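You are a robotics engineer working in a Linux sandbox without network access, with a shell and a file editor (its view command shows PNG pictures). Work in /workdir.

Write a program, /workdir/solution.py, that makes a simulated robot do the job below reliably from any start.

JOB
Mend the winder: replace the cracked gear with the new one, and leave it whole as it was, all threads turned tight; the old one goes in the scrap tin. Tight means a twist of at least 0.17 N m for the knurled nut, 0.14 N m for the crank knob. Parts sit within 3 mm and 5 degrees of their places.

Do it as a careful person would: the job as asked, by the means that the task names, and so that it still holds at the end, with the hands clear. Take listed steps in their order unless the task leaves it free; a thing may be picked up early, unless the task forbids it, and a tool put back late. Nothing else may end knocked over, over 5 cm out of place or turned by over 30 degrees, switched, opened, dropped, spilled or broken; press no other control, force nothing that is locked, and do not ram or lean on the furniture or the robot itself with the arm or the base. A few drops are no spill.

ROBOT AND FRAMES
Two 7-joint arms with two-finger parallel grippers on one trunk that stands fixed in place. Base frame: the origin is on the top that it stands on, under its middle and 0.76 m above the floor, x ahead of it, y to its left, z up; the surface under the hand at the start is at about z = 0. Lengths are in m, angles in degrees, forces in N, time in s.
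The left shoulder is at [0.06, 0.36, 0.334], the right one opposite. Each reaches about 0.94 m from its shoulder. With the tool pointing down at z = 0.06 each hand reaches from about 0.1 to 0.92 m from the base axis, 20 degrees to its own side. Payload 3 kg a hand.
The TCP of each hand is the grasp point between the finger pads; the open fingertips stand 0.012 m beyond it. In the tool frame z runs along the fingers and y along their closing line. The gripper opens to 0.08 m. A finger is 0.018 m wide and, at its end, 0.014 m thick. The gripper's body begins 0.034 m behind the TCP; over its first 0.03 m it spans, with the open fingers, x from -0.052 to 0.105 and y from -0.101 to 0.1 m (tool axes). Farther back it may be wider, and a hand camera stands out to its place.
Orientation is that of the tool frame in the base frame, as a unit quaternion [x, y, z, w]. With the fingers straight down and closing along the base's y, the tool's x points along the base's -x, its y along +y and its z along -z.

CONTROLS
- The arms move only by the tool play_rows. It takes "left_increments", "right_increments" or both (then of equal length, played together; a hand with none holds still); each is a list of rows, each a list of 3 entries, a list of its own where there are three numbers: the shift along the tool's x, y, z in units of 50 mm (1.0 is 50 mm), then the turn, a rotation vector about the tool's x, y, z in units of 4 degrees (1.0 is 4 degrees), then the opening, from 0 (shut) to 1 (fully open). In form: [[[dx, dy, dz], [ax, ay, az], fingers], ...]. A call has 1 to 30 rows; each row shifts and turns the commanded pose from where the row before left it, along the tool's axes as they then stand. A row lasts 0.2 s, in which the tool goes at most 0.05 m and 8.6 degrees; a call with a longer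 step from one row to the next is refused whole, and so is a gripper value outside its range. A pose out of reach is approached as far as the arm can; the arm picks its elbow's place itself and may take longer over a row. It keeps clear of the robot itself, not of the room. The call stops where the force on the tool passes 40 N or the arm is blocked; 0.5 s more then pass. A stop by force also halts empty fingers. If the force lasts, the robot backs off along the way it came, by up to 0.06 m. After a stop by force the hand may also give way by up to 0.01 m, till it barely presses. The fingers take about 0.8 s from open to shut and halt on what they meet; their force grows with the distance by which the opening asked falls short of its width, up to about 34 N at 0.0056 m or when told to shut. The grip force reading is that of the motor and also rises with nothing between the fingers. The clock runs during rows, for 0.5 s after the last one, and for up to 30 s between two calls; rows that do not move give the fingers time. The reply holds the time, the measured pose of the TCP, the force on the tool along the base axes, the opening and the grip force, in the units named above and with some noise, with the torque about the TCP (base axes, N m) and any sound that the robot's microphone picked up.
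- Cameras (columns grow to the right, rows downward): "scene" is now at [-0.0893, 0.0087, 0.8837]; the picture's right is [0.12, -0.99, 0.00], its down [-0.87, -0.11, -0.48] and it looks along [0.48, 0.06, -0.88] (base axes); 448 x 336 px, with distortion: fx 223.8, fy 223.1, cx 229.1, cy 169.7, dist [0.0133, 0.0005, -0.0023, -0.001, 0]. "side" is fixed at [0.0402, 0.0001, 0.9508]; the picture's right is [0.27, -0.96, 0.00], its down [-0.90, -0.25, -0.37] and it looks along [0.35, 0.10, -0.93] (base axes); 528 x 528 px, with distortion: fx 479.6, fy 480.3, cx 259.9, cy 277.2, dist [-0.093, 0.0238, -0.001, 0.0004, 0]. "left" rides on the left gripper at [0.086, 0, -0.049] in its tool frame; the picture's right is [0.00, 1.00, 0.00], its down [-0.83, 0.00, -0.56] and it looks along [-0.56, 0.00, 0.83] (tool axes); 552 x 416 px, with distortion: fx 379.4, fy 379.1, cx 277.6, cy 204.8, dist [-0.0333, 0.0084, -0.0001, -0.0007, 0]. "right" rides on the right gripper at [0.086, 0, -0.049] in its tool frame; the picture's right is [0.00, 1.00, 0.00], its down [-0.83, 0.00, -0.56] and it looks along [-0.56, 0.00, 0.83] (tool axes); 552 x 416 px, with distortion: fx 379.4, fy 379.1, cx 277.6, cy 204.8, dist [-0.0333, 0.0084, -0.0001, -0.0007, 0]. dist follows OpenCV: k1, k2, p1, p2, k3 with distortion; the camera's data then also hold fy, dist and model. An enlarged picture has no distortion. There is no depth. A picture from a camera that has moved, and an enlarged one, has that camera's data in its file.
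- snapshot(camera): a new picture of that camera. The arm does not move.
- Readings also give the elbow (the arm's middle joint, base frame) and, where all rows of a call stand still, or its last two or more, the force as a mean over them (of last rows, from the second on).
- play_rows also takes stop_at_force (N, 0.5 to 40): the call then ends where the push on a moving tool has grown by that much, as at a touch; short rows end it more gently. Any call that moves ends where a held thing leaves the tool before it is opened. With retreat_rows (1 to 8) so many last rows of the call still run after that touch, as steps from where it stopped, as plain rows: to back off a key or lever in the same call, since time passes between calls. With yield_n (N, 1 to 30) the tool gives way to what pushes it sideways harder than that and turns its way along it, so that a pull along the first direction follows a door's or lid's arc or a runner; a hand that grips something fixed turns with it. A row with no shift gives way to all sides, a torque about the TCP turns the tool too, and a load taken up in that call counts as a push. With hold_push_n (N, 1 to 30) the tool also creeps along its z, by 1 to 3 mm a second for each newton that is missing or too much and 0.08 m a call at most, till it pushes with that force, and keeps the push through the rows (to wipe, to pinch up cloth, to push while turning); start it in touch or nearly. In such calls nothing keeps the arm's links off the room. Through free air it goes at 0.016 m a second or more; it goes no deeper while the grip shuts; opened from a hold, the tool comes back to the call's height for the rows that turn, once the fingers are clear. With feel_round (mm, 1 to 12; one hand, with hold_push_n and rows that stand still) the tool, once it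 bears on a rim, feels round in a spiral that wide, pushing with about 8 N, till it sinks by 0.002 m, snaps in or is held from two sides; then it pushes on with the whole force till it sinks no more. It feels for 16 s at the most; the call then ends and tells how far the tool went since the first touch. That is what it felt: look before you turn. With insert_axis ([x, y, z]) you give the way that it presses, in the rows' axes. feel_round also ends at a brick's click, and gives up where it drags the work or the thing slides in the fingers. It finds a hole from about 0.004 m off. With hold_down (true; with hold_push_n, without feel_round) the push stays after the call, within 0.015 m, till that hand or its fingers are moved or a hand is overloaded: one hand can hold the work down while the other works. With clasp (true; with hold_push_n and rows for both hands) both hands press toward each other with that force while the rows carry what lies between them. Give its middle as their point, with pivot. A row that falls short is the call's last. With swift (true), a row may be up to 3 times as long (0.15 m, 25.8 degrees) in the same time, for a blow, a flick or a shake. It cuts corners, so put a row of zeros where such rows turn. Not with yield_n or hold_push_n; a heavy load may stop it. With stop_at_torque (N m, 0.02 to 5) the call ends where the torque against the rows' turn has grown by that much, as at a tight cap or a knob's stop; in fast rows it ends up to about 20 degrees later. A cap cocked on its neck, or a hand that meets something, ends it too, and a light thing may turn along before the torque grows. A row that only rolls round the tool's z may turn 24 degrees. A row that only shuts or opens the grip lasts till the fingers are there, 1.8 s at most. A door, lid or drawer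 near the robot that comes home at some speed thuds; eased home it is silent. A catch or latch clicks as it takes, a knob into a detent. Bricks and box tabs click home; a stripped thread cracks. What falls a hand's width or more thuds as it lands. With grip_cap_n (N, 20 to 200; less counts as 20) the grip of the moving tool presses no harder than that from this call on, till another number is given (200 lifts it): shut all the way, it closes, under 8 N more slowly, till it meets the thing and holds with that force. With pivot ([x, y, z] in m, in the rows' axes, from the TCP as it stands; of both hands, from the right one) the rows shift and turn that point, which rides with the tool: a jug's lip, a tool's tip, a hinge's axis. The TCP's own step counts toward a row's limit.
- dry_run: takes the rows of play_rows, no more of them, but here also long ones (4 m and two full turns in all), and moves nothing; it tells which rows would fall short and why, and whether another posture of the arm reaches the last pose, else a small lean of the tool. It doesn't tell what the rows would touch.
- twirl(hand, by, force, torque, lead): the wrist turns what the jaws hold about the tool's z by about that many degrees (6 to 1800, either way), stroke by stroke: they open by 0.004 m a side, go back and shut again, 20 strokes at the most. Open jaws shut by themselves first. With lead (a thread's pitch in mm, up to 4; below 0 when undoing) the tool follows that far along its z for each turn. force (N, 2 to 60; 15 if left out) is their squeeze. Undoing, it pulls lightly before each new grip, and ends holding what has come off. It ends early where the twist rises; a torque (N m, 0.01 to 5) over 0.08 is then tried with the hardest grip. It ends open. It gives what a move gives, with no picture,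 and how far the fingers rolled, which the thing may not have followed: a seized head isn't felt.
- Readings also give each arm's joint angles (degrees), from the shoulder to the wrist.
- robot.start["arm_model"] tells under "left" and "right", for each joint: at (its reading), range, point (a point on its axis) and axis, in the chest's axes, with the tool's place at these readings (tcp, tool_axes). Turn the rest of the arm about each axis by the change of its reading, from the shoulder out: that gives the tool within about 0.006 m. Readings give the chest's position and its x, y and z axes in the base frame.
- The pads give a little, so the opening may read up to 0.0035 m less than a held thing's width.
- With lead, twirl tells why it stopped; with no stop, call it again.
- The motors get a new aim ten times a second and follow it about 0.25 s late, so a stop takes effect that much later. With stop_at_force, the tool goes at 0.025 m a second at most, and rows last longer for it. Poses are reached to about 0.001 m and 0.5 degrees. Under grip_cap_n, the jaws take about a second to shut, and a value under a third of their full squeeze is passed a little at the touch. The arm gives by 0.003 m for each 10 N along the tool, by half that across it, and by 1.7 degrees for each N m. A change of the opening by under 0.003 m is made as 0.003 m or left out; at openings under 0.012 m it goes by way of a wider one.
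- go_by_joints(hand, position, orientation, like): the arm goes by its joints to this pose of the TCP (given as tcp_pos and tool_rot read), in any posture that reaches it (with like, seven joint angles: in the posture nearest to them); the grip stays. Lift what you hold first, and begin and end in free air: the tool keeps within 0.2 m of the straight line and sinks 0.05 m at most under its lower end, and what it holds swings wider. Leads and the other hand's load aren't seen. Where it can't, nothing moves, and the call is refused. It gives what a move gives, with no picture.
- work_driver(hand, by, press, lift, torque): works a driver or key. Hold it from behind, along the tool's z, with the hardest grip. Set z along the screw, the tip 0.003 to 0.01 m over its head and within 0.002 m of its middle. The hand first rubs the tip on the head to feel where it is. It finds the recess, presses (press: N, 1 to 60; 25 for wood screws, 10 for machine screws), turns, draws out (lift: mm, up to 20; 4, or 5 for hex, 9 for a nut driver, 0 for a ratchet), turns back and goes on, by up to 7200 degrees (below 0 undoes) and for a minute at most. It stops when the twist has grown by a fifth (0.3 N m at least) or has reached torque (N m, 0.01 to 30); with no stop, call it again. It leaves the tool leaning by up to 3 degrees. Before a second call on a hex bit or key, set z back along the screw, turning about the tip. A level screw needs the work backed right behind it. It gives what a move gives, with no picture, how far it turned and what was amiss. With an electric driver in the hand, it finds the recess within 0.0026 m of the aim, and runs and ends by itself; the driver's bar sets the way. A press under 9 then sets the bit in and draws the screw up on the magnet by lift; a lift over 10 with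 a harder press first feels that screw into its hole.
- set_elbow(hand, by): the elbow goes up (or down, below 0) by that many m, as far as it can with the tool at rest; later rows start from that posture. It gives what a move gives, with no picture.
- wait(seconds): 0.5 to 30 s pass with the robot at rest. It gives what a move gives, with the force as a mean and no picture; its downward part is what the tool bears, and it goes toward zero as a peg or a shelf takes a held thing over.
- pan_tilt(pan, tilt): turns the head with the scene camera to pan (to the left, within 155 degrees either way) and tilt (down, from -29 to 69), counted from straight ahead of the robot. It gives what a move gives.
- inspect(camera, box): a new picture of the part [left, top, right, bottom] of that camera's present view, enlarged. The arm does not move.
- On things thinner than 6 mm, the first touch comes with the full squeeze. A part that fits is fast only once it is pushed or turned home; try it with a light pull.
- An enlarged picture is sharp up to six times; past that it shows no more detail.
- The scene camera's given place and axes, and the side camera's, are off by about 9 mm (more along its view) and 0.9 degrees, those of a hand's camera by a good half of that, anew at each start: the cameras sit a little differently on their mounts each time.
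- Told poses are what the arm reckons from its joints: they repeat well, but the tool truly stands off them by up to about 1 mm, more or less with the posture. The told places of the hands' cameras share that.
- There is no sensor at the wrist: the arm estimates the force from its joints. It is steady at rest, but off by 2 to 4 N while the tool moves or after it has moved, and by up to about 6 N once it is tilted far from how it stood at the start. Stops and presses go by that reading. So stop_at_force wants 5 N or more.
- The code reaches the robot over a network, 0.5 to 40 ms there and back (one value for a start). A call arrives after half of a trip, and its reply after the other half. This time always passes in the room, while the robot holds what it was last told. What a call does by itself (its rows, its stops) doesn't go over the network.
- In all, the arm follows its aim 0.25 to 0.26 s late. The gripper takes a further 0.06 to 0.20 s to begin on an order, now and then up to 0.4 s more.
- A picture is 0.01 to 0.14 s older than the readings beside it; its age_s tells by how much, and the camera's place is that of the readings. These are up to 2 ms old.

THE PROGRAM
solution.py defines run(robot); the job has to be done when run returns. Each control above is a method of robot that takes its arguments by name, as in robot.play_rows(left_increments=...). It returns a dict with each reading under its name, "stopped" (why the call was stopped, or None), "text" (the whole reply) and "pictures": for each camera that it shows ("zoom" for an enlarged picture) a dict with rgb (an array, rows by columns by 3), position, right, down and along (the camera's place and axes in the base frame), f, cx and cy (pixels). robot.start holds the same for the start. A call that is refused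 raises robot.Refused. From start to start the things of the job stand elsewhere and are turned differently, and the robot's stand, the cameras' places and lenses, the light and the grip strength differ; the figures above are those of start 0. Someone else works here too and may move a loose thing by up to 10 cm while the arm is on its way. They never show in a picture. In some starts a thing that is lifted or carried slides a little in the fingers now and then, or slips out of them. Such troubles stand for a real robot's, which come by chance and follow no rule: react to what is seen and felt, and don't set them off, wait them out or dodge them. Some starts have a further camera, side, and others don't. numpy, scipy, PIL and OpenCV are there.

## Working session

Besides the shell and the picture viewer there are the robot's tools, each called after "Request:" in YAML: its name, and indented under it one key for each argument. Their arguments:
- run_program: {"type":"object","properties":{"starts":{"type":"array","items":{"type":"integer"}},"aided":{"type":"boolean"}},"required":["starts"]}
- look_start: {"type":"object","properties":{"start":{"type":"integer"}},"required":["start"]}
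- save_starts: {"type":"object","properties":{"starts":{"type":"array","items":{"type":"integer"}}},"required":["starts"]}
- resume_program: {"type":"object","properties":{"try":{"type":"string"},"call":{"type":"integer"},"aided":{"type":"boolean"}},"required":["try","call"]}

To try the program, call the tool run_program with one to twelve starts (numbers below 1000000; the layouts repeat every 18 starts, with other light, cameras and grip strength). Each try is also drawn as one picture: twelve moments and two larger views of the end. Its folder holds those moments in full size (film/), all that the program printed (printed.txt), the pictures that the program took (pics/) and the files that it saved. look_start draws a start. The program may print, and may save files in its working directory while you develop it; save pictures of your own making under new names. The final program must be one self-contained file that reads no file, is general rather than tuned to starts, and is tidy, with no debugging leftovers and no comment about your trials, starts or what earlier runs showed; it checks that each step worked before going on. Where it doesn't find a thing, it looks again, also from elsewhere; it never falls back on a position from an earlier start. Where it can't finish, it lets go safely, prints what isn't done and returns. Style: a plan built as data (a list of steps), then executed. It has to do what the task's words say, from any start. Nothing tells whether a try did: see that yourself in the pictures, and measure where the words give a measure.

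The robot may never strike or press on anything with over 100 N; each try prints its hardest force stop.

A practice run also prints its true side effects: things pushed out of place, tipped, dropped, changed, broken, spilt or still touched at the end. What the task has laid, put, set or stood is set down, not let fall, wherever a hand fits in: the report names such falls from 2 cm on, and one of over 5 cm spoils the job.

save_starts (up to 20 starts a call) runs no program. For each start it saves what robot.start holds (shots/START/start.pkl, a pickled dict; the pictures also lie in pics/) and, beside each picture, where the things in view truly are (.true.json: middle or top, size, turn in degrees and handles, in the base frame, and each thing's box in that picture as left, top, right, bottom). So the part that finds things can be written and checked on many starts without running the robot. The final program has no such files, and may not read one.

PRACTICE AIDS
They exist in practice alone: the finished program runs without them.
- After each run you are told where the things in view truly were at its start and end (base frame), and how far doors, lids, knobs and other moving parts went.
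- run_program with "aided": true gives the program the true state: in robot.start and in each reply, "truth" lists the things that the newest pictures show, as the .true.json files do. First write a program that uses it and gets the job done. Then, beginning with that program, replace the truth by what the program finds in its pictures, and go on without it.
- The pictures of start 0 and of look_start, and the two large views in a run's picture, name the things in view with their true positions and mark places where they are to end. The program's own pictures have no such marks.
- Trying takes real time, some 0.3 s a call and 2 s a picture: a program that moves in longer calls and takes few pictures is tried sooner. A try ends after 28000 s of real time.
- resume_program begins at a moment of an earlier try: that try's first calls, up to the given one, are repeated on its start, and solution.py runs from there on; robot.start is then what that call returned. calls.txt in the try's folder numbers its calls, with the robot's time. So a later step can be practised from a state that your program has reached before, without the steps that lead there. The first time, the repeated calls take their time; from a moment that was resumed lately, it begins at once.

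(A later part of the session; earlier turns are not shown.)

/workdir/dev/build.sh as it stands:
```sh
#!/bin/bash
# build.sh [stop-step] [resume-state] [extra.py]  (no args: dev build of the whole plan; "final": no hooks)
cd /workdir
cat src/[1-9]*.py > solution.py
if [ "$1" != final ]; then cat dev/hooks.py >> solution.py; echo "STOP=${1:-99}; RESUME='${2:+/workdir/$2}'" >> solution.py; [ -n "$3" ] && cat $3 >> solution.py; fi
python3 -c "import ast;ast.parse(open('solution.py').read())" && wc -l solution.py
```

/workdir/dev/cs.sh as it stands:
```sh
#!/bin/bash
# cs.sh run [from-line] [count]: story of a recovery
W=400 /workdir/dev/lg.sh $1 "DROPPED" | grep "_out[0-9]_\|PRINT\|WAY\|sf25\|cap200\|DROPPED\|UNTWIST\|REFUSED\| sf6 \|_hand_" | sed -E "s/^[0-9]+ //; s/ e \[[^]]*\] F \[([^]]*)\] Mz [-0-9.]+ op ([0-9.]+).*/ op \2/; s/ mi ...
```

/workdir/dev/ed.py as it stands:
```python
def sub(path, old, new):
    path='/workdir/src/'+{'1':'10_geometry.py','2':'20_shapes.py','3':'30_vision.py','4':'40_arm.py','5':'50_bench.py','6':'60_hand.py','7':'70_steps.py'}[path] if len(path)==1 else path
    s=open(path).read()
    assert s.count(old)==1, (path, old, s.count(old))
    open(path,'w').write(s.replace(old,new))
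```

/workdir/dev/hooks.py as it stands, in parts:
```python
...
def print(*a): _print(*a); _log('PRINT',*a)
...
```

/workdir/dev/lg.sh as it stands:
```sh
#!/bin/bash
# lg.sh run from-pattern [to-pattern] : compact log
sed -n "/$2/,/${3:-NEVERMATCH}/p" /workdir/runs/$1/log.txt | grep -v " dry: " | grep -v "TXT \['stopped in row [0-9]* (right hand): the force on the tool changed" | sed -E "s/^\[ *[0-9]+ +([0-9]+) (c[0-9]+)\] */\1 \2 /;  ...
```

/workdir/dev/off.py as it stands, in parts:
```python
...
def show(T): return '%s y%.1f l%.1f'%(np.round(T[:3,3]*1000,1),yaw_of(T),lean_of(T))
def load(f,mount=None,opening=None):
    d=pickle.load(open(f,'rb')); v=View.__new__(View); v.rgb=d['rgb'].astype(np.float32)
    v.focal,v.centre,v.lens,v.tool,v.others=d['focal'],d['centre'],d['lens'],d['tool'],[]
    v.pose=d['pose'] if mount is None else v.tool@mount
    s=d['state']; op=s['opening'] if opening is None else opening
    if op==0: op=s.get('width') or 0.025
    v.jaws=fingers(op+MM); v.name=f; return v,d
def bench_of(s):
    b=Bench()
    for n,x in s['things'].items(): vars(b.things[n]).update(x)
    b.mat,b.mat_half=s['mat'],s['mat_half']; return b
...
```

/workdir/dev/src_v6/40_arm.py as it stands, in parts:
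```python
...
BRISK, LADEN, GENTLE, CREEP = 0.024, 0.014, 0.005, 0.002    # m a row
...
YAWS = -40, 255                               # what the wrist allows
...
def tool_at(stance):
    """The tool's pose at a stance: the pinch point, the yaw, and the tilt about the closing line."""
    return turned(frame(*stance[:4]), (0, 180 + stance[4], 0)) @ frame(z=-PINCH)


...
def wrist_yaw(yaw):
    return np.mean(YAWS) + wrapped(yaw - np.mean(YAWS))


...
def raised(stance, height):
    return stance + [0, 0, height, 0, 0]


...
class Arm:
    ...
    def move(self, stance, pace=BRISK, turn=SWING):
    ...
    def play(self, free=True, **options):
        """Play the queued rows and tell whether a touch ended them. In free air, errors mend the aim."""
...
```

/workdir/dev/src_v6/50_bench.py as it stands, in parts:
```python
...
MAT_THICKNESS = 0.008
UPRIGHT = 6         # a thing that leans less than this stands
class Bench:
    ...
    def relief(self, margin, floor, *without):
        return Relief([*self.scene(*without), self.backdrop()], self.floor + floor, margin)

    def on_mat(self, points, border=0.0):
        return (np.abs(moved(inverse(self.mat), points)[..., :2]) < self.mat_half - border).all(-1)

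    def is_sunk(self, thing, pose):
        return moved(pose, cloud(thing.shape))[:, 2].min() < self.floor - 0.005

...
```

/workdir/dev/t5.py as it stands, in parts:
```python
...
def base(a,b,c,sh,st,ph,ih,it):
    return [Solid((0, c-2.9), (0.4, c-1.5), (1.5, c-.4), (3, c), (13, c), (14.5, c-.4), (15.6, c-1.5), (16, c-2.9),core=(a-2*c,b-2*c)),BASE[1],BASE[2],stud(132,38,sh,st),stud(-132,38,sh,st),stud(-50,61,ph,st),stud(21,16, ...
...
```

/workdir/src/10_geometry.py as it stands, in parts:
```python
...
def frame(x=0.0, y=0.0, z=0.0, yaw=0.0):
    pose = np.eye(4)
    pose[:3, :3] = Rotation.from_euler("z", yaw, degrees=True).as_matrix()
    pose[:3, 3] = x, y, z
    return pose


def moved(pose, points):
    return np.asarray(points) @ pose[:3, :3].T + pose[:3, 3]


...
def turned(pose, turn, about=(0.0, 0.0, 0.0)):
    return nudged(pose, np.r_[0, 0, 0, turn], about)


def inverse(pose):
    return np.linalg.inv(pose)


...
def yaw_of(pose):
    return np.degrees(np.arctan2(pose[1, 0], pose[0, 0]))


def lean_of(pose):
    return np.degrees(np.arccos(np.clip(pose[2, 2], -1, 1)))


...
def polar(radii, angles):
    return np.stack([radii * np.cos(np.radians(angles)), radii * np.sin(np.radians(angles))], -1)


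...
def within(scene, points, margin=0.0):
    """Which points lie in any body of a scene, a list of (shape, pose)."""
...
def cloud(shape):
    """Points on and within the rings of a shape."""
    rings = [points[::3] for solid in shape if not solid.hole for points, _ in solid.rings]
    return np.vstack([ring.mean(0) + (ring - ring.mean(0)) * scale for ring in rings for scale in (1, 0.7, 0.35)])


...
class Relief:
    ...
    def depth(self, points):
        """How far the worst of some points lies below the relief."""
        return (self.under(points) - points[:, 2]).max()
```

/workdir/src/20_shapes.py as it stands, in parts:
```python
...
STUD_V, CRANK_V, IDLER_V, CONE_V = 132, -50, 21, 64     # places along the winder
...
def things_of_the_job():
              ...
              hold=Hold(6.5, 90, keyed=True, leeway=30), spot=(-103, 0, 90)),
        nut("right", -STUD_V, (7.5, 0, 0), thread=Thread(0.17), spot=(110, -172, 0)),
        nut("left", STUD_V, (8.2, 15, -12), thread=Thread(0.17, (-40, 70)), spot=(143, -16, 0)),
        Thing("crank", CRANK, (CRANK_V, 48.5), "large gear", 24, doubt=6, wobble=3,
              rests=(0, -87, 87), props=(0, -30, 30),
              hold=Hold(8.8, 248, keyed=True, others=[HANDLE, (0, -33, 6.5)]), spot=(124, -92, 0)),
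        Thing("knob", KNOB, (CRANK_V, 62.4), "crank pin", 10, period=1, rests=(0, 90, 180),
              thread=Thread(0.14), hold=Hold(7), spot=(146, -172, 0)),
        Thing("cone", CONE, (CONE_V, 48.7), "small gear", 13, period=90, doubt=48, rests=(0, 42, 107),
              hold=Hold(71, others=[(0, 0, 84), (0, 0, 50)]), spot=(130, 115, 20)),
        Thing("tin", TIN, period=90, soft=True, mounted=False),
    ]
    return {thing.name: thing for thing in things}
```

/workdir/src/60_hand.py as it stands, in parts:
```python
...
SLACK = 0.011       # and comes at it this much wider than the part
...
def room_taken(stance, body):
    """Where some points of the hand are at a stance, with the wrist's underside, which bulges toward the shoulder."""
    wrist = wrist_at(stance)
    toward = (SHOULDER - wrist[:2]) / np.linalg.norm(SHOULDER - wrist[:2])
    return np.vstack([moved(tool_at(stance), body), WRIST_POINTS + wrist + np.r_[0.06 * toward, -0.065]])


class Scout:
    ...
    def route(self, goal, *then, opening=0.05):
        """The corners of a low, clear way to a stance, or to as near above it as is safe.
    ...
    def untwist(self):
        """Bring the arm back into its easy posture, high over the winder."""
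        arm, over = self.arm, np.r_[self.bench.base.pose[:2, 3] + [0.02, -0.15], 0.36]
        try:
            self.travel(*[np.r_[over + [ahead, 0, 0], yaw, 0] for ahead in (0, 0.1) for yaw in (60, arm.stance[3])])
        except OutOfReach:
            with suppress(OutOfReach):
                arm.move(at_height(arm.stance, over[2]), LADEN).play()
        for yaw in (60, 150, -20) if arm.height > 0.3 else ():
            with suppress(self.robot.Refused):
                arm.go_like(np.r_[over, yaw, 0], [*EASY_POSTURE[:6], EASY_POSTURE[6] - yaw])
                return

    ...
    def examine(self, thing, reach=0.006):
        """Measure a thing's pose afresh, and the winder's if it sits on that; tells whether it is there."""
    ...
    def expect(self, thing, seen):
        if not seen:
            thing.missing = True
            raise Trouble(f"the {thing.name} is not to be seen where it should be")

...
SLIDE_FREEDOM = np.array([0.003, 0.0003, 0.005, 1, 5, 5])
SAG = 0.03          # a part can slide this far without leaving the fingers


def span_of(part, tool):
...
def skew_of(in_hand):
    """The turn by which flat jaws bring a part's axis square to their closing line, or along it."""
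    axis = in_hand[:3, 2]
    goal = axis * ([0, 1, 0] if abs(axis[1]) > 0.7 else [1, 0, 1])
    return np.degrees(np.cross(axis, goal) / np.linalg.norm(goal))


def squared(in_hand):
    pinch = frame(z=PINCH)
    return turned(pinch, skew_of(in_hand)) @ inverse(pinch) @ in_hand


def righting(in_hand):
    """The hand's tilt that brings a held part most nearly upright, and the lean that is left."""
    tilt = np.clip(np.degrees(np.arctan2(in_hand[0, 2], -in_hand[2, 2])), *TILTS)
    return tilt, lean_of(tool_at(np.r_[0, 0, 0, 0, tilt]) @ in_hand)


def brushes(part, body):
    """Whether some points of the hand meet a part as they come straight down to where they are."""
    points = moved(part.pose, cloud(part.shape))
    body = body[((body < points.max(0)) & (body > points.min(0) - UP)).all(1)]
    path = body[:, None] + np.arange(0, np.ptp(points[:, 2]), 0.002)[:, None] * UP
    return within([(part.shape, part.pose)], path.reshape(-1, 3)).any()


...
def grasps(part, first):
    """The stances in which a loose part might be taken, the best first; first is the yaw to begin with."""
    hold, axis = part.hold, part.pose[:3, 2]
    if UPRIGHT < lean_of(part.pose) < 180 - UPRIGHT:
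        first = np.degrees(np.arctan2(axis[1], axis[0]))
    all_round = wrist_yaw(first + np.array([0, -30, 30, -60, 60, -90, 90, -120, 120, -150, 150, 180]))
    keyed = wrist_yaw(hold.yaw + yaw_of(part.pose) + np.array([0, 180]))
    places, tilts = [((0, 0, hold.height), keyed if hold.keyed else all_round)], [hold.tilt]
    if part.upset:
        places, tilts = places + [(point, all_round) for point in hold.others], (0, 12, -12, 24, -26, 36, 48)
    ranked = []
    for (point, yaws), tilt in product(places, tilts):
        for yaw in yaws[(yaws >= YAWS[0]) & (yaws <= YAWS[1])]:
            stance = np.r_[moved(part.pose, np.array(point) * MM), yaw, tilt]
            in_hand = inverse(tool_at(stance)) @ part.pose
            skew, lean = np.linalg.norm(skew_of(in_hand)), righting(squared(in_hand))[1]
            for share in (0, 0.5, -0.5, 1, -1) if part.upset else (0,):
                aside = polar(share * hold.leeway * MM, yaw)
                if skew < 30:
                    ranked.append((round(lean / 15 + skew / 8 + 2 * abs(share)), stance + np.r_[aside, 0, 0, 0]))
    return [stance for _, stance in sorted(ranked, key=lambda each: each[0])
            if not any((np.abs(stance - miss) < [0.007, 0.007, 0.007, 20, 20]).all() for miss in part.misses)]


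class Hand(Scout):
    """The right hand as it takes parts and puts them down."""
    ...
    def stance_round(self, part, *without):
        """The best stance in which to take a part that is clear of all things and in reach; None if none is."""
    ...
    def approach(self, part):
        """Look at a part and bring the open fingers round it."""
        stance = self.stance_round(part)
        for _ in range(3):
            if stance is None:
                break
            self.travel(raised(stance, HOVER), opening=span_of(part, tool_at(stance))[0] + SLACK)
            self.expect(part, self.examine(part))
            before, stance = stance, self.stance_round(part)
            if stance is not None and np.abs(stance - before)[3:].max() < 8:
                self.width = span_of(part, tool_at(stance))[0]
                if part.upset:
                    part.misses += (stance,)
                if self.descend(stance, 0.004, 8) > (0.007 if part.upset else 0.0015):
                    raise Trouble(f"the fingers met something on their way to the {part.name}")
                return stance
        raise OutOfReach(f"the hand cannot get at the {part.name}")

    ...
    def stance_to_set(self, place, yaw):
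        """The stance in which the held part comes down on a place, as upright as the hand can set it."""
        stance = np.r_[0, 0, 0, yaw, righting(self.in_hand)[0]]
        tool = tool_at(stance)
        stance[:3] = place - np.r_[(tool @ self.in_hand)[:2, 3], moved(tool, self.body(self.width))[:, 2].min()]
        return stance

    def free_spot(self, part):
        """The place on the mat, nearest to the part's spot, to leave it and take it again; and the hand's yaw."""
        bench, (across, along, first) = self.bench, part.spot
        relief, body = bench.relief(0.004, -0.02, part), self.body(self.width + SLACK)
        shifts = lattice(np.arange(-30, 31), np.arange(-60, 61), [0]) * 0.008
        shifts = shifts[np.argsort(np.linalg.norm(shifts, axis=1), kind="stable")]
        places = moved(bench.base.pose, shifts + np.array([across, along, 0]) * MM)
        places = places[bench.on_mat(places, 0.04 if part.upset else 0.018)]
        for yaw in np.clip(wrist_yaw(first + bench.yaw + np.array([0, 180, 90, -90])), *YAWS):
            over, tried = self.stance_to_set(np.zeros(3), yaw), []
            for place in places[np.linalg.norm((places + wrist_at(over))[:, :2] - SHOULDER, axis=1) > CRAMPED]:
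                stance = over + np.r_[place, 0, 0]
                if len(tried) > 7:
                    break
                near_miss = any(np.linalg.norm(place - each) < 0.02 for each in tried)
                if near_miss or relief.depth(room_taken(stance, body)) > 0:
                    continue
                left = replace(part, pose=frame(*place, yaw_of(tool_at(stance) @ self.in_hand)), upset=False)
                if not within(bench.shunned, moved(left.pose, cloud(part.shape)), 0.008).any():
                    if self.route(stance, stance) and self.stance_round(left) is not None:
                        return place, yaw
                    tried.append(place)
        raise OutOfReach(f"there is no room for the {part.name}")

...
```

```bash
cd /workdir && cat > /tmp/e.py <<'EOF'
exec(open('/workdir/dev/ed.py').read())
sub('2','(CONE_V, 48.7)','(CONE_V, 49)')
sub('5','< self.floor - 0.005','< self.floor - MAT_THICKNESS - 0.004')
EOF
python3 /tmp/e.py; export OMP_NUM_THREADS=1 OPENBLAS_NUM_THREADS=1; (python3 dev/r12.py /tmp/l0.txt > /tmp/o0.txt 2>&1 &) ; (python3 dev/r12.py /tmp/l1.txt > /tmp/o1.txt 2>&1 &); sleep 570; cat /tmp/o0.txt /tmp/o1.txt | wc -l;  cat /tmp/o0.txt /tmp/o1.txt | sort | sed 's/_cone//' | awk '{d=$8-$10; if (d<0) d=-d; if (d>4 || $2=="NO" || $4<0.68) print}' | cut -c1-100
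```

```text
71
037_61/025 OK sup 0.66 (old 0.55) lean 107 true 107 err 12 was 54 21s
037_61/039 NO sup 0.26 (old 0.34) lean 130 true 113 err 203 was 175 19s
037_61/042 NO sup 0.35 (old 0.43) lean 94 true 107 err 49 was 39 16s
037_64/028 NO sup 0.65 (old 0.73) lean 85 true 107 err 272 was 238 4s
037_64/042 NO sup 0.64 (old 0.74) lean 85 true 107 err 273 was 238 4s
037_66/016 NO sup 0.31 (old 0.36) lean 101 true 95 err 104 was 94 17s
037_66/099 OK sup 0.66 (old 0.58) lean 112 true 112 err 13 was 12 19s
```

```bash
cd /workdir && cat /tmp/o0.txt /tmp/o1.txt | sort | sed 's/_cone//' | awk '{d=$8-$10; if (d<0) d=-d; if (d>4 || $2=="NO" || $4<0.68) print}' | tail -n +8 | cut -c1-100; grep -n "^def turned" -A6 src/10_geometry.py; cat > /tmp/e.py <<'EOF'
exec(open('/workdir/dev/ed.py').read())
sub('6','''if arm.height > 0.3 else ()''','''if arm.height > 0.24 else ()''')
sub('6','''            self.expect(part, self.examine(part))
            before, stance = stance, self.stance_round(part)
''','''            before, pinch = stance, moved(inverse(part.pose), stance[:3])
            self.expect(part, self.examine(part))
            stance = np.r_[moved(part.pose, pinch), stance[3:]] if part.upset else self.stance_round(part)
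''')
sub('6','''def brushes(part, body):''','''def lean_left(part, stance):
    """The least lean with which a part that is taken in a stance can be put down again."""
    return righting(squared(inverse(tool_at(stance)) @ part.pose))[1]


def rest_after(part, lean):
    """The lean at which a part is likely to come to rest when it is let go at another."""
    return min(np.abs(part.rests), key=lambda rest: abs(rest - lean - TOPPLING))


def settled(part, pose, floor):
    """A copy of a part, as it is likely to lie on the floor when it is let go at a pose."""
    points, lean, axis = moved(pose, cloud(part.shape)), lean_of(pose), pose[:3, 2]
    rest, hinge = rest_after(part, lean), np.degrees(np.arctan2(axis[0], -axis[1]))
    pose = turned(np.eye(4), np.r_[polar(rest - lean, hinge), 0], points[points[:, 2].argmin()]) @ pose
    return replace(part, pose=frame(z=floor - moved(pose, cloud(part.shape))[:, 2].min()) @ pose, upset=rest > 0)


def brushes(part, body):''')
sub('6','''            in_hand = inverse(tool_at(stance)) @ part.pose
            skew, lean = np.linalg.norm(skew_of(in_hand)), righting(squared(in_hand))[1]
''','''            skew, lean = np.linalg.norm(skew_of(inverse(tool_at(stance)) @ part.pose)), lean_left(part, stance)
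''')
sub('6','''SAG = 0.03          # a part can slide this far without leaving the fingers
''','''SAG = 0.03          # a part can slide this far without leaving the fingers
TOPPLING = 15       # a part that is let go leaning tends to fall further, as if it leant this much more
''')
sub('6','''        for yaw in np.clip(wrist_yaw(first + bench.yaw + np.array([0, 180, 90, -90])), *YAWS):
            over, tried''','''        yaws = np.clip(wrist_yaw(first + bench.yaw + np.array([0, 180, 90, -90])), *YAWS)
        for choosy, yaw in product((True, False), yaws):
            over, tried''')
sub('6','''                left = replace(part, pose=frame(*place, yaw_of(tool_at(stance) @ self.in_hand)), upset=False)
                if not within(bench.shunned, moved(left.pose, cloud(part.shape)), 0.008).any():
                    if self.route(stance, stance) and self.stance_round(left) is not None:
                        return place, yaw
                    tried.append(place)
''','''                left = settled(part, tool_at(stance) @ self.in_hand, bench.floor)
                points = moved(left.pose, cloud(part.shape))
                cramped = choosy and left.upset and (wide.depth(points) > 0 or not bench.on_mat(points, 0.015).all())
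                if cramped or within(bench.shunned, points, 0.008).any():
                    continue
                again = self.stance_round(left) if self.route(stance, stance) else None
                if again is not None and not (choosy and is_futile(left, again)):
                    return place, yaw
                tried.append(place)
''')
sub('6','''        relief, body = bench.relief(0.004, -0.02, part), self.body(self.width + SLACK)
''','''        close, wide = (bench.relief(margin, -0.02, part) for margin in (0.004, 0.015))
        body = self.body(self.width + SLACK)
''')
sub('6','''near_miss or relief.depth(room_taken(stance, body)) > 0''','''near_miss or close.depth(room_taken(stance, body)) > 0''')
sub('6','''def settled(part, pose, floor):''','''def is_futile(part, stance):
    """Whether a part that is taken in a stance and put down would lie as badly as before."""
    return part.upset and rest_after(part, lean_left(part, stance)) > lean_of(part.pose) - UPRIGHT


def settled(part, pose, floor):''')
sub('6','''                with suppress(OutOfReach):
                    arm.move(pressed, CREEP).move(pressed + path[-1] - start, 0.003).play(stop_at_force=25)
''','''                end = pressed + path[-1] - start
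                arm.move(pressed, CREEP).move(end, 0.003).move(raised(end, 0.02), GENTLE).play(stop_at_force=25)
''')
EOF
python3 /tmp/e.py; cat dev/r11.py | head -50
```

```text
49:def turned(pose, turn, about=(0.0, 0.0, 0.0)):
50-    return nudged(pose, np.r_[0, 0, 0, turn], about)
51-
52-
53-def inverse(pose):
54-    return np.linalg.inv(pose)
55-
exec(open('/workdir/dev/off.py').read())
# normal picks and parks, offline, from a saved start state
for run in sys.argv[1:]:
    s=pickle.load(open('/workdir/runs/%s/state_05.pkl'%run,'rb')); h=Hand.__new__(Hand); h.bench=b=bench_of(s); h.held=None; h.route=lambda *a,**k:True
    out=[]
    for n in ('cone','knob','crank','right nut','left nut','plate'):
        p=b.things[n]; st=h.stance_round(p); h.width=span_of(p,tool_at(st))[0]; h.held=p; h.in_hand=inverse(tool_at(st))@p.pose; p.mounted=False
        t=time.time(); place,yaw=h.free_spot(p); st2=h.stance_to_set(place,yaw); p.pose=frame(*place,yaw_of(tool_at(st2)@h.in_hand)); h.held=None
        out.append('%s %s y%.0f %.1fs'%(n,(moved(inverse(b.base.pose),place)[:2]*1e3-p.spot[:2]).round(),yaw,time.time()-t))
    for n in ('new gear','plate','left nut','right nut','crank','knob','cone'):
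        p=b.things[n]; st=h.stance_round(p); out.append('%s %s'%(n,None if st is None else st[3:].round())); p.mounted=True; p.pose=b.seat_of(p)
    print(run,'; '.join(out))
```

```bash
cd /workdir && python3 dev/r11.py 032_start100 032_start105 2>&1 | cut -c1-420; cat > /tmp/t.py <<'EOF'
exec(open('/workdir/dev/off.py').read())
for run,n in (('037_start60','031'),('037_start71','040'),('037_start69','025'),('037_start61','029')):
    v,d=load(glob.glob('/workdir/runs/%s/%s_hand_cone.pkl'%(run,n))[0]); s=d['state']; h=Hand.__new__(Hand); h.bench=b=bench_of(s); h.route=lambda *a,**k:True
    p=b.things['cone']; h.held=p; h.in_hand=d['guess']; h.width=s['width']
    t=time.time(); place,yaw=h.free_spot(p); st=h.stance_to_set(place,yaw); L=settled(p,tool_at(st)@h.in_hand,b.floor); again=h.stance_round(L)
    print(run,'place',moved(inverse(b.base.pose),place)*1e3,'yaw',yaw,'set',show(tool_at(st)@h.in_hand),'rest',show(L.pose),'tip',moved(L.pose,(0,0,.095))*1e3,'again',again[3:],round(lean_left(L,again)),'%.1fs'%(time.time()-t))
EOF
python3 /tmp/t.py
```

```text
032_start100 cone [ 0. -0.] y20 0.1s; knob [-0.  0.] y0 0.1s; crank [0. 0.] y0 0.1s; right nut [-0.  0.] y0 0.2s; left nut [ 0. -0.] y0 0.1s; plate [0. 0.] y90 0.1s; new gear [90.  0.]; plate [90.  0.]; left nut [  0. -12.]; right nut [0. 0.]; crank [0. 0.]; knob [0. 0.]; cone [20.  0.]
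032_start105 cone [ 0. -0.] y20 0.2s; knob [0. 0.] y0 0.2s; crank [0. 0.] y0 0.1s; right nut [0. 0.] y0 0.1s; left nut [ 0. -0.] y0 0.2s; plate [-0.  0.] y90 0.1s; new gear [90.  0.]; plate [90.  0.]; left nut [  0. -12.]; right nut [0. 0.]; crank [0. 0.]; knob [0. 0.]; cone [20.  0.]
037_start60 place [  2. 219.   0.] yaw 19.968156251955364 set [357.6 398.9  40.6] y33.8 l71.5 rest [380.3 407.2  51.5] y-175.0 l107.0 tip [465.71 438.22  23.71] again [199.97 -26.  ] 31 0.8s
037_start71 place [ 50. 243.   0.] yaw 19.71774488264174 set [406.9 272.7  46.2] y39.8 l85.6 rest [421.4 277.9  51.3] y-165.8 l107.0 tip [506.92 308.56  23.56] again [199.72 -12.  ] 45 1.0s
037_start69 place [  2. 219.   0.] yaw 20.04896330641097 set [357.1 298.9  41. ] y30.8 l71.8 rest [379.8 307.1  51.8] y-171.5 l107.0 tip [465.1  338.28  23.99] again [200.05 -26.  ] 31 1.0s
037_start61 place [ 26. 259.   0.] yaw 19.876902600480634 set [331.4 388.7  25.7] y-159.0 l45.5 rest [332.3 389.   23.3] y-159.0 l42.0 tip [272.55 367.4   93.87] again [19.88  0.  ] 0 0.8s
```

```bash
cd /workdir && dev/build.sh 99 "" dev/x2.py
```

```text
2146 solution.py
```

Request:
run_program:
  starts: [60,61,66,69,71,63]
  aided: true

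```text
start 60: the program ran to its end; ended at 1020 s after 5951 calls; force stops 0; side effects: none; picture: runs/038_start60/film.png
truly, at the start (base frame, m): large gear middle [0.355, 0.13, 0.047], turned -90.0 degrees; new gear middle [0.295, -0.07, 0.018], turned -90.0 degrees; bridge plate middle [0.355, 0.18, 0.051], turned -90.0 degrees; crank middle [0.355, 0.105, 0.081], turned -90.0 degrees; winding cone middle [0.355, 0.244, 0.105], turned -90.0 degrees; knurled nut middle [0.355, 0.312, 0.062], turned -90.0 degrees; knurled nut middle [0.355, 0.048, 0.062], turned -90.0 degrees; crank knob middle [0.355, 0.13, 0.08], turned -90.0 degrees; cracked gear middle [0.355, 0.201, 0.034], turned -90.0 degrees; scrap tin top [0.445, -0.095, 0.012], turned -90.0 degrees; bottle cap middle [0.659, 0.555, 0.185], turned -78.0 degrees; string loop middle [0.848, -0.018, 0.439]; adapter cord middle [0.829, -0.171, 0.23]; scrap tin middle [0.445, -0.095, 0.019], turned -90.0 degrees; wide cable plug middle [0.777, -0.158, 0.124], turned -90.0 degrees; adapter switch middle [0.821, -0.152, 0.16], slid to -0.0 (shut 0.0, open 0.002)
truly, at the end (base frame, m): large gear middle [0.355, 0.13, 0.047], turned -90.0 degrees; small gear middle [0.355, 0.244, 0.047], turned -90.0 degrees; new gear middle [0.295, -0.07, 0.018], turned -90.0 degrees; bridge plate middle [0.355, 0.18, 0.051], turned -90.0 degrees; crank middle [0.355, 0.105, 0.081], turned -90.0 degrees; winding cone middle [0.515, 0.341, 0.035], turned 44.0 degrees; knurled nut middle [0.355, 0.312, 0.062], turned -90.0 degrees; knurled nut middle [0.355, 0.048, 0.062], turned -90.0 degrees; crank knob middle [0.355, 0.13, 0.08], turned -90.0 degrees; cracked gear middle [0.355, 0.201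, 0.034], turned -90.0 degrees; scrap tin top [0.445, -0.095, 0.012], turned -90.0 degrees; bottle cap middle [0.659, 0.555, 0.185], turned -78.0 degrees; crumpled tissue middle [0.618, 0.471, 0.008], its own corners [[0.61, 0.495, 0.0], [0.6, 0.459, 0.0], [0.626, 0.451, 0.0], [0.641, 0.487, 0.0]], 56% lying open; winder leaflet middle [0.653, 0.147, 0.133], turned -90.0 degrees; water bottle middle [0.659, 0.555, 0.094], turned -78.0 degrees; winder base middle [0.355, 0.18, 0.068], turned -90.0 degrees
truly, parts that move: adapter switch slides from 0 (shut) to 2 (open) mm: -0 at the start, -0 to -0 on the way, -0 at the end
take off cone: dropped on purpose
take off cone: the hand cannot reach the top of the cone
take off cone: the hand cannot reach the top of the cone
take off cone: the hand cannot reach the top of the cone
take off cone: the hand cannot reach the top of the cone
take off cone: the hand cannot reach the top of the cone
take off cone: the hand cannot reach the top of the cone
take off cone: the hand cannot reach the top of the cone
take off cone: the hand cannot reach the top of the cone
take off cone: the hand cannot reach the top of the cone
not done: take off cone, put on cone, flip test, withdraw

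start 61: the program ran to its end; ended at 733 s after 984 calls; force stops 0; side effects: none; picture: runs/038_start61/film.png
truly, at the start (base frame, m): large gear middle [0.305, 0.08, 0.047], turned -90.0 degrees; new gear middle [0.168, -0.124, 0.018], turned 7.0 degrees; bridge plate middle [0.305, 0.13, 0.051], turned -90.0 degrees; crank middle [0.305, 0.055, 0.081], turned -90.0 degrees; winding cone middle [0.305, 0.194, 0.105], turned -90.0 degrees; knurled nut middle [0.305, 0.262, 0.062], turned -90.0 degrees; knurled nut middle [0.305, -0.002, 0.062], turned -90.0 degrees; crank knob middle [0.305, 0.08, 0.08], turned -90.0 degrees; cracked gear middle [0.305, 0.151, 0.034], turned -90.0 degrees; scrap tin top [0.395, -0.145, 0.012], turned -90.0 degrees; adapter plug middle [0.777, -0.225, 0.279], turned -90.0 degrees; adapter cord middle [0.779, -0.221, 0.23]; string loop middle [0.798, -0.067, 0.439]; adapter switch middle [0.771, -0.202, 0.16], slid to -0.0 (shut 0.0, open 0.002); wide cable plug middle [0.727, -0.208, 0.124], turned -90.0 degrees; butterfly ornament middle [0.795, 0.353, 0.295], turned -90.0 degrees
truly, at the end (base frame, m): large gear middle [0.305, 0.08, 0.047], turned -90.0 degrees; small gear middle [0.305, 0.194, 0.047], turned -104.0 degrees; new gear middle [0.168, -0.124, 0.018], turned 7.0 degrees; bridge plate middle [0.305, 0.13, 0.051], turned -90.0 degrees; crank middle [0.305, 0.055, 0.081], turned -90.0 degrees; winding cone middle [0.306, 0.194, 0.105], turned 166.0 degrees; knurled nut middle [0.305, 0.262, 0.062], turned -90.0 degrees; knurled nut middle [0.305, -0.002, 0.062], turned -90.0 degrees; crank knob middle [0.305, 0.08, 0.08], turned -90.0 degrees; cracked gear middle [0.305, 0.151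, 0.034], turned -86.0 degrees; scrap tin top [0.395, -0.145, 0.012], turned -90.0 degrees; scrap tin middle [0.395, -0.145, 0.019], turned -90.0 degrees; winder base middle [0.305, 0.13, 0.068], turned -90.0 degrees; work board middle [0.325, 0.13, 0.004], turned -90.0 degrees; bottle cap middle [0.609, 0.505, 0.185], turned -78.0 degrees; winder leaflet middle [0.612, 0.1, 0.133], turned -88.0 degrees
truly, parts that move: adapter switch slides from 0 (shut) to 2 (open) mm: -0 at the start, -0 to -0 on the way, -0 at the end; bead loop turns from -35 (shut) to 35 (open) degrees: 0 at the start, 0 to 0 on the way, 0 at the end
take off cone: dropped on purpose
take off cone: stopped in row 5 (right hand): the held thing left the tool; the commanded pose is now the measured one
put on cone: dropped on purpose
the winder is mended

start 66: the program ran to its end; ended at 899 s after 658 calls; force stops 0; side effects: none; picture: runs/038_start66/film.png
truly, at the start (base frame, m): large gear middle [0.355, 0.03, 0.047], turned -90.0 degrees; new gear middle [0.295, -0.17, 0.018], turned -90.0 degrees; bridge plate middle [0.355, 0.08, 0.051], turned -90.0 degrees; crank middle [0.355, 0.005, 0.081], turned -90.0 degrees; winding cone middle [0.355, 0.144, 0.105], turned -90.0 degrees; knurled nut middle [0.355, 0.212, 0.062], turned -90.0 degrees; knurled nut middle [0.355, -0.052, 0.062], turned -90.0 degrees; crank knob middle [0.355, 0.03, 0.08], turned -90.0 degrees; cracked gear middle [0.355, 0.101, 0.034], turned -90.0 degrees; scrap tin top [0.445, -0.195, 0.012], turned -90.0 degrees; adapter cord middle [0.829, -0.271, 0.23]; bottle cap middle [0.659, 0.455, 0.185], turned -78.0 degrees; wide cable plug middle [0.777, -0.258, 0.124], turned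 -90.0 degrees; adapter switch middle [0.821, -0.252, 0.16], slid to -0.0 (shut 0.0, open 0.002); phone charger middle [0.81, -0.254, 0.126], turned -90.0 degrees; butterfly ornament middle [0.845, 0.303, 0.295], turned -90.0 degrees
truly, at the end (base frame, m): large gear middle [0.355, 0.03, 0.047], turned -90.0 degrees; small gear middle [0.355, 0.144, 0.047], turned -98.0 degrees; new gear middle [0.295, -0.17, 0.018], turned -90.0 degrees; bridge plate middle [0.355, 0.08, 0.051], turned -90.0 degrees; crank middle [0.355, 0.005, 0.081], turned -90.0 degrees; winding cone middle [0.356, 0.144, 0.105], turned 82.0 degrees; knurled nut middle [0.355, 0.212, 0.062], turned -90.0 degrees; knurled nut middle [0.355, -0.052, 0.062], turned -90.0 degrees; crank knob middle [0.355, 0.03, 0.08], turned -90.0 degrees; cracked gear middle [0.355, 0.101, 0.034], turned -89.0 degrees; scrap tin top [0.445, -0.195, 0.012], turned -90.0 degrees; scrap tin middle [0.445, -0.195, 0.019], turned -90.0 degrees; winder base middle [0.355, 0.08, 0.068], turned -90.0 degrees; work board middle [0.375, 0.08, 0.004], turned -90.0 degrees; winder leaflet middle [0.654, 0.028, 0.133], turned -89.0 degrees; wrist strap middle [0.276, -0.33, 0.002]
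truly, parts that move: adapter switch slides from 0 (shut) to 2 (open) mm: -0 at the start, -0 to -0 on the way, -0 at the end; bead loop turns from -35 (shut) to 35 (open) degrees: 0 at the start, 0 to 0 on the way, 0 at the end
take off cone: dropped on purpose
put on cone: dropped on purpose
put on cone: the fingers did not shut on the cone
the winder is mended

start 69: the program ran to its end; ended at 605 s after 433 calls; force stops 0; side effects: none; picture: runs/038_start69/film.png
truly, at the start (base frame, m): large gear middle [0.355, 0.03, 0.047], turned -90.0 degrees; new gear middle [0.295, -0.17, 0.018], turned -90.0 degrees; bridge plate middle [0.355, 0.08, 0.051], turned -90.0 degrees; crank middle [0.355, 0.005, 0.081], turned -90.0 degrees; winding cone middle [0.355, 0.144, 0.105], turned -90.0 degrees; knurled nut middle [0.355, 0.212, 0.062], turned -90.0 degrees; knurled nut middle [0.355, -0.052, 0.062], turned -90.0 degrees; crank knob middle [0.355, 0.03, 0.08], turned -90.0 degrees; cracked gear middle [0.355, 0.101, 0.034], turned -90.0 degrees; scrap tin top [0.445, -0.195, 0.012], turned -90.0 degrees; bottle cap middle [0.659, 0.455, 0.185], turned -78.0 degrees; adapter cord middle [0.829, -0.271, 0.23]; scrap tin middle [0.445, -0.195, 0.019], turned -90.0 degrees; wide cable plug middle [0.777, -0.258, 0.124], turned -90.0 degrees; string loop middle [0.848, -0.117, 0.439]; adapter switch middle [0.821, -0.252, 0.16], slid to -0.0 (shut 0.0, open 0.002)
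truly, at the end (base frame, m): large gear middle [0.355, 0.03, 0.047], turned -90.0 degrees; small gear middle [0.355, 0.144, 0.047], turned -75.0 degrees; new gear middle [0.295, -0.17, 0.018], turned -90.0 degrees; bridge plate middle [0.355, 0.08, 0.051], turned -90.0 degrees; crank middle [0.355, 0.005, 0.081], turned -90.0 degrees; winding cone middle [0.355, 0.144, 0.105], turned -75.0 degrees; knurled nut middle [0.355, 0.212, 0.062], turned -90.0 degrees; knurled nut middle [0.355, -0.052, 0.062], turned -90.0 degrees; crank knob middle [0.355, 0.03, 0.08], turned -90.0 degrees; cracked gear middle [0.356, 0.101, 0.034], turned -94.0 degrees; scrap tin top [0.445, -0.195, 0.012], turned -90.0 degrees; scrap tin middle [0.445, -0.195, 0.019], turned -90.0 degrees; winder base middle [0.355, 0.08, 0.068], turned -90.0 degrees; work board middle [0.375, 0.08, 0.004], turned -90.0 degrees; winder leaflet middle [0.652, -0.014, 0.133], turned -90.0 degrees; wrist strap middle [0.276, -0.33, 0.002]
truly, parts that move: adapter switch slides from 0 (shut) to 2 (open) mm: -0 at the start, -0 to -0 on the way, -0 at the end; bead loop turns from -35 (shut) to 35 (open) degrees: 0 at the start, 0 to 0 on the way, 0 at the end
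take off cone: dropped on purpose
put on cone: the cone is not to be seen where it should be
put on cone: dropped on purpose
the winder is mended

start 71: the program ran to its end; ended at 438 s after 322 calls; force stops 0; side effects: none; picture: runs/038_start71/film.png
truly, at the start (base frame, m): large gear middle [0.355, -0.02, 0.047], turned -90.0 degrees; new gear middle [0.295, -0.22, 0.018], turned -90.0 degrees; bridge plate middle [0.355, 0.03, 0.051], turned -90.0 degrees; crank middle [0.355, -0.045, 0.081], turned -90.0 degrees; winding cone middle [0.355, 0.094, 0.105], turned -90.0 degrees; knurled nut middle [0.355, 0.162, 0.062], turned -90.0 degrees; knurled nut middle [0.355, -0.102, 0.062], turned -90.0 degrees; crank knob middle [0.355, -0.02, 0.08], turned -90.0 degrees; cracked gear middle [0.355, 0.051, 0.034], turned -90.0 degrees; scrap tin top [0.445, -0.245, 0.012], turned -90.0 degrees; adapter plug middle [0.827, -0.325, 0.279], turned -90.0 degrees; aerial cable end middle [0.831, 0.067, 0.363]; adapter cord middle [0.829, -0.321, 0.23]; butterfly ornament middle [0.845, 0.253, 0.295], turned -90.0 degrees; bottle cap middle [0.659, 0.405, 0.185], turned -78.0 degrees; insulated flask middle [0.628, -0.453, 0.061], turned -98.0 degrees
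truly, at the end (base frame, m): large gear middle [0.355, -0.02, 0.047], turned -90.0 degrees; small gear middle [0.355, 0.094, 0.047], turned -80.0 degrees; new gear middle [0.295, -0.22, 0.018], turned -90.0 degrees; bridge plate middle [0.355, 0.03, 0.051], turned -90.0 degrees; crank middle [0.355, -0.045, 0.081], turned -90.0 degrees; winding cone middle [0.355, 0.094, 0.105], turned 100.0 degrees; knurled nut middle [0.355, 0.162, 0.062], turned -90.0 degrees; knurled nut middle [0.355, -0.102, 0.062], turned -90.0 degrees; crank knob middle [0.355, -0.02, 0.08], turned -90.0 degrees; cracked gear middle [0.356, 0.051, 0.034], turned -92.0 degrees; scrap tin top [0.445, -0.245, 0.012], turned -90.0 degrees; scrap tin middle [0.445, -0.245, 0.019], turned -90.0 degrees; winder base middle [0.355, 0.03, 0.068], turned -90.0 degrees; work board middle [0.375, 0.03, 0.004], turned -90.0 degrees; sewing thread middle [0.201, -0.159, 0.002]; winder leaflet middle [0.663, -0.014, 0.133], turned -90.0 degrees
truly, parts that move: adapter switch slides from 0 (shut) to 2 (open) mm: -0 at the start, -0 to -0 on the way, -0 at the end; bead loop turns from -35 (shut) to 35 (open) degrees: 0 at the start, 0 to 0 on the way, 0 at the end; door key turns from -35 (shut) to 35 (open) degrees: 0 at the start, 0 to 0 on the way, 0 at the end
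take off cone: dropped on purpose
put on cone: dropped on purpose
the winder is mended

start 63: the program ran to its end; ended at 3596 s after 10786 calls; force stops 0; side effects: none; picture: runs/038_start63/film.png
truly, at the start (base frame, m): large gear middle [0.355, 0.13, 0.047], turned -90.0 degrees; new gear middle [0.295, -0.07, 0.018], turned -90.0 degrees; bridge plate middle [0.355, 0.18, 0.051], turned -90.0 degrees; crank middle [0.355, 0.105, 0.081], turned -90.0 degrees; winding cone middle [0.355, 0.244, 0.105], turned -90.0 degrees; knurled nut middle [0.355, 0.312, 0.062], turned -90.0 degrees; knurled nut middle [0.355, 0.048, 0.062], turned -90.0 degrees; crank knob middle [0.355, 0.13, 0.08], turned -90.0 degrees; cracked gear middle [0.355, 0.201, 0.034], turned -90.0 degrees; scrap tin top [0.445, -0.095, 0.012], turned -90.0 degrees; clip jaw middle [0.838, 0.113, 0.346], turned to 1.9 degrees (shut -18.0, open 28.0); winder leaflet middle [0.654, 0.131, 0.133], turned -90.0 degrees; steel clip middle [0.847, 0.123, 0.338], turned -92.0 degrees; wide cable plug middle [0.777, -0.158, 0.124], turned -90.0 degrees; adapter switch middle [0.821, -0.152, 0.16], slid to -0.0 (shut 0.0, open 0.002); aerial cable end middle [0.831, 0.217, 0.363]
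truly, at the end (base frame, m): large gear middle [0.355, 0.13, 0.047], turned -90.0 degrees; small gear middle [0.354, 0.244, 0.047], turned -92.0 degrees; new gear middle [0.295, -0.07, 0.018], turned -90.0 degrees; bridge plate middle [0.355, 0.18, 0.051], turned -90.0 degrees; crank middle [0.355, 0.105, 0.081], turned -90.0 degrees; winding cone middle [0.524, 0.279, 0.034], turned -86.0 degrees; knurled nut middle [0.355, 0.312, 0.062], turned -90.0 degrees; knurled nut middle [0.355, 0.048, 0.062], turned -90.0 degrees; crank knob middle [0.355, 0.13, 0.08], turned -90.0 degrees; cracked gear middle [0.355, 0.201, 0.034], turned -90.0 degrees; scrap tin top [0.445, -0.095, 0.012], turned -90.0 degrees; winder leaflet middle [0.658, 0.131, 0.133], turned -91.0 degrees; winder base middle [0.355, 0.18, 0.068], turned -90.0 degrees; work board middle [0.375, 0.18, 0.004], turned -90.0 degrees; bottle cap middle [0.659, 0.555, 0.185], turned -78.0 degrees; crumpled tissue middle [0.618, 0.471, 0.008], its own corners [[0.61, 0.495, 0.0], [0.6, 0.459, 0.0], [0.626, 0.451, 0.0], [0.641, 0.487, 0.0]], 56% lying open
truly, parts that move: clip jaw turns from -18 (shut) to 28 (open) degrees: 1.9 at the start, 1.9 to 1.9 on the way, 1.9 at the end; adapter switch slides from 0 (shut) to 2 (open) mm: -0 at the start, -0 to -0 on the way, -0 at the end
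take off cone: dropped on purpose
put on cone: dropped on purpose
put on cone: the cone did not come up freely
put on cone: the cone does not stand up
put on cone: the cone does not stand up
put on cone: the fingers met something on their way to the cone
put on cone: stopped in row 3 (right hand): the held thing left the tool; the commanded pose is now the measured one
put on cone: the fingers met something on their way to the cone
put on cone: the fingers met something on their way to the cone
put on cone: the cone has slipped
put on cone: the cone does not stand up
not done: put on cone, flip test, withdraw
```

```bash
cd /workdir; for r in 60 63; do echo "== $r"; dev/cs.sh 038_start$r 1 400 | grep -v "_hand_" | head -$([ $r = 60 ] && echo 22 || echo 62) | cut -c1-125; done
```

```text
== 60
c52 DROPPED cone row 9 of 26 at [426 272. 217 10 0]
c52 PRINT take off cone: dropped on purpose
c62 016_out2_cone NOT SEEN [(133, 0.23)] [509 258 82] y12 l133 U TRUE [0.515, 0.341, 0.035] y44 t111
c173 018_out0_cone OK [(111, 0.81)] [472 352 52] y165 l111 U TRUE [0.515, 0.341, 0.035] y44 t111
c558 WAY OUT cone [-34.64 20. 0.]
c712 PRINT take off cone: the hand cannot reach the top of the cone
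c716 UNTWIST [48. 57. 20. 55. -31. 55. -138.] -> [44. -9. 7. 124. 1. 66. -10.] [374 30 360 60. 0]
c824 019_out0_cone OK [(111, 0.83)] [472 352 52] y165 l111 U TRUE [0.515, 0.341, 0.035] y44 t111
c1209 WAY OUT cone [-34.64 20. 0.]
c1363 PRINT take off cone: the hand cannot reach the top of the cone
c1367 UNTWIST [49. 56. 19. 56. -31. 54. -138.] -> [43. -9. 8. 124. 1. 65. -10.] [375 30 359 60. -0]
c1475 020_out0_cone OK [(111, 0.91)] [473 353. 52] y165 l111 U TRUE [0.515, 0.341, 0.035] y44 t111
c1860 WAY OUT cone [-34.64 20. 0.]
c2014 PRINT take off cone: the hand cannot reach the top of the cone
c2018 UNTWIST [48. 56. 19. 56. -31. 55. -138.] -> [45. -9. 6. 124. 1. 66. -10.] [375. 29 359 60. 0]
c2126 021_out0_cone OK [(111, 0.86)] [472 352 52] y165 l111 U TRUE [0.515, 0.341, 0.035] y44 t111
c2511 WAY OUT cone [-34.64 20. 0.]
c2665 PRINT take off cone: the hand cannot reach the top of the cone
c2669 UNTWIST [49. 56. 19. 55. -31. 55. -138.] -> [43. -9. 8. 124. 2. 65. -10.] [375 30 359 60 -0.]
c2777 022_out0_cone OK [(111, 0.82)] [473. 353 52] y165 l111 U TRUE [0.515, 0.341, 0.035] y44 t111
c3162 WAY OUT cone [-34.64 20. 0.]
c3316 PRINT take off cone: the hand cannot reach the top of the cone
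== 63
c52 DROPPED cone row 1 of 25 at [354 243 193 0 -0]
c52 PRINT take off cone: dropped on purpose
c63 016_out2_cone OK [(0, 0.83)] [355 244 57] y0 M TRUE [0.355, 0.244, 0.105] y-92 t0
c68 cap200 at [354 244 128 0 -0] op 0.0355
c76 sf6 at [484 295 79 20. 0.] op 0.0352
c90 cap200 at [485 294 80. 19 0] op 0.0352
c94 DROPPED cone row 13 of 25 at [394 258 217 4 -0]
c94 PRINT put on cone: dropped on purpose
c104 024_out2_cone NOT SEEN [(40, 0.15)] [349 298. 91] y-32 l40 U TRUE [0.519, 0.288, 0.034] y-82 t112
c116 026_out2_cone OK [(112, 0.87)] [475 283 52] y-179 l112 U TRUE [0.519, 0.288, 0.034] y-82 t112
c138 cap200 at [541 290 26 5 -11] op 0.036
c384 sf6 at [528 296 41 20 -27] op 0.036
c394 030_out2_cone OK [(107, 0.82)] [459 271 52] y-168 l107 U TRUE [0.502, 0.287, 0.037] y-68 t108
c401 cap200 at [522 294 30. 19 -0.] op 0.0357
c404 sf25 at [525 297 56 19 -0] op 0.0
c405 PRINT put on cone: the cone did not come up freely
c415 033_out2_cone OK [(108, 0.73)] [468 246 52] y-150 l108 U TRUE [0.508, 0.267, 0.037] y-72 t108
c422 cap200 at [528 277 30. 27 0] op 0.0357
c712 sf6 at [534 288 56 20. -27] op 0.0357
c722 037_out2_cone OK [(112, 0.88)] [476 279 52] y-171 l112 U TRUE [0.52, 0.289, 0.034] y-80 t112
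c751 WAY OUT cone [-40. 0. 0.]
c777 sf6 at [522. 290 63 0 -0.] op 0.0018
c778 sf25 at [482 289 81 0 -0.] op 0.0018
c788 038_out2_cone OK [(107, 0.86)] [437. 279 52] y-173 l107 U TRUE [0.481, 0.29, 0.037] y-80 t107
c824 cap200 at [503 294 31 12 -0] op 0.0357
c1128 sf6 at [518 295 57 20. -27] op 0.0357
c1138 042_out2_cone OK [(112, 0.91)] [477 282 52] y-165 l112 U TRUE [0.52, 0.294, 0.034] y-80 t112
c1167 WAY OUT cone [-40. 0. 0.]
c1192 sf6 at [522 294 63 14 -0.] op 0.002
c1193 sf25 at [482 294 80 14 -0.] op 0.002
c1203 043_out2_cone OK [(107, 0.85)] [437 281 51] y-165 l107 U TRUE [0.482, 0.293, 0.037] y-79 t107
c1239 cap200 at [503 298 30 14 0] op 0.0357
c1543 sf6 at [519 295 57 20 -28.] op 0.0357
c1553 047_out2_cone OK [(111, 0.87)] [477 279 52] y-165 l111 U TRUE [0.519, 0.293, 0.034] y-76 t112
c1582 WAY OUT cone [-40. 0. 0.]
c1607 sf6 at [522 294 63 14 0] op 0.0025
c1608 sf25 at [481. 293 80 14 0] op 0.0025
c1618 048_out2_cone OK [(107, 0.88)] [437 279 51] y-165 l107 U TRUE [0.481, 0.293, 0.037] y-76 t107
c1653 cap200 at [502 299 30 16 -0] op 0.0357
c1957 sf6 at [519 296. 56 20 -27] op 0.0357
c1967 052_out2_cone OK [(112, 0.83)] [477 279 52] y-165 l112 U TRUE [0.52, 0.29, 0.034] y-81 t113
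c1996 WAY OUT cone [-40. 0. 0.]
c2021 sf6 at [523 291 63 15 0] op 0.0027
c2022 sf25 at [482 290 80 15 0.] op 0.0027
c2032 053_out2_cone OK [(107, 0.84)] [437 278 51] y-165 l107 U TRUE [0.482, 0.289, 0.037] y-80 t107
c2032 PRINT put on cone: the cone does not stand up
c2042 054_out2_cone OK [(107, 0.89)] [437 278 52] y-165 l107 U TRUE [0.482, 0.289, 0.037] y-80 t107
c2077 cap200 at [504 292 31. 12 -0] op 0.0357
c2375 sf6 at [527 303 57 20 -28.] op 0.0357
c2385 058_out2_cone OK [(112, 0.89)] [478. 285 53.] y-160 l112 U TRUE [0.52, 0.297, 0.034] y-80 t113
c2414 WAY OUT cone [-40. 0. 0.]
c2439 sf6 at [523 298 63 15 -0] op 0.0015
c2440 sf25 at [482 297 81 15 -0] op 0.0015
c2450 059_out2_cone OK [(107, 0.83)] [439 285 52] y-161 l107 U TRUE [0.483, 0.295, 0.037] y-80 t107
c2486 cap200 at [504 299 31 12 -0] op 0.0357
c2775 sf6 at [534 287 56 20. -27] op 0.0357
c2785 063_out2_cone OK [(112, 0.89)] [478. 280. 52] y-167 l112 U TRUE [0.521, 0.289, 0.034] y-75 t113
c2814 WAY OUT cone [-40. 0. 0.]
c2833 sf6 at [523 290 63 0. -0.] op 0.0015
c2834 sf25 at [483 289 81 0. -0.] op 0.0015
c2844 064_out2_cone OK [(107, 0.86)] [438 280 51] y-172 l107 U TRUE [0.483, 0.289, 0.037] y-76 t107
c2880 cap200 at [505 293 31. 11. -0.] op 0.0357
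```

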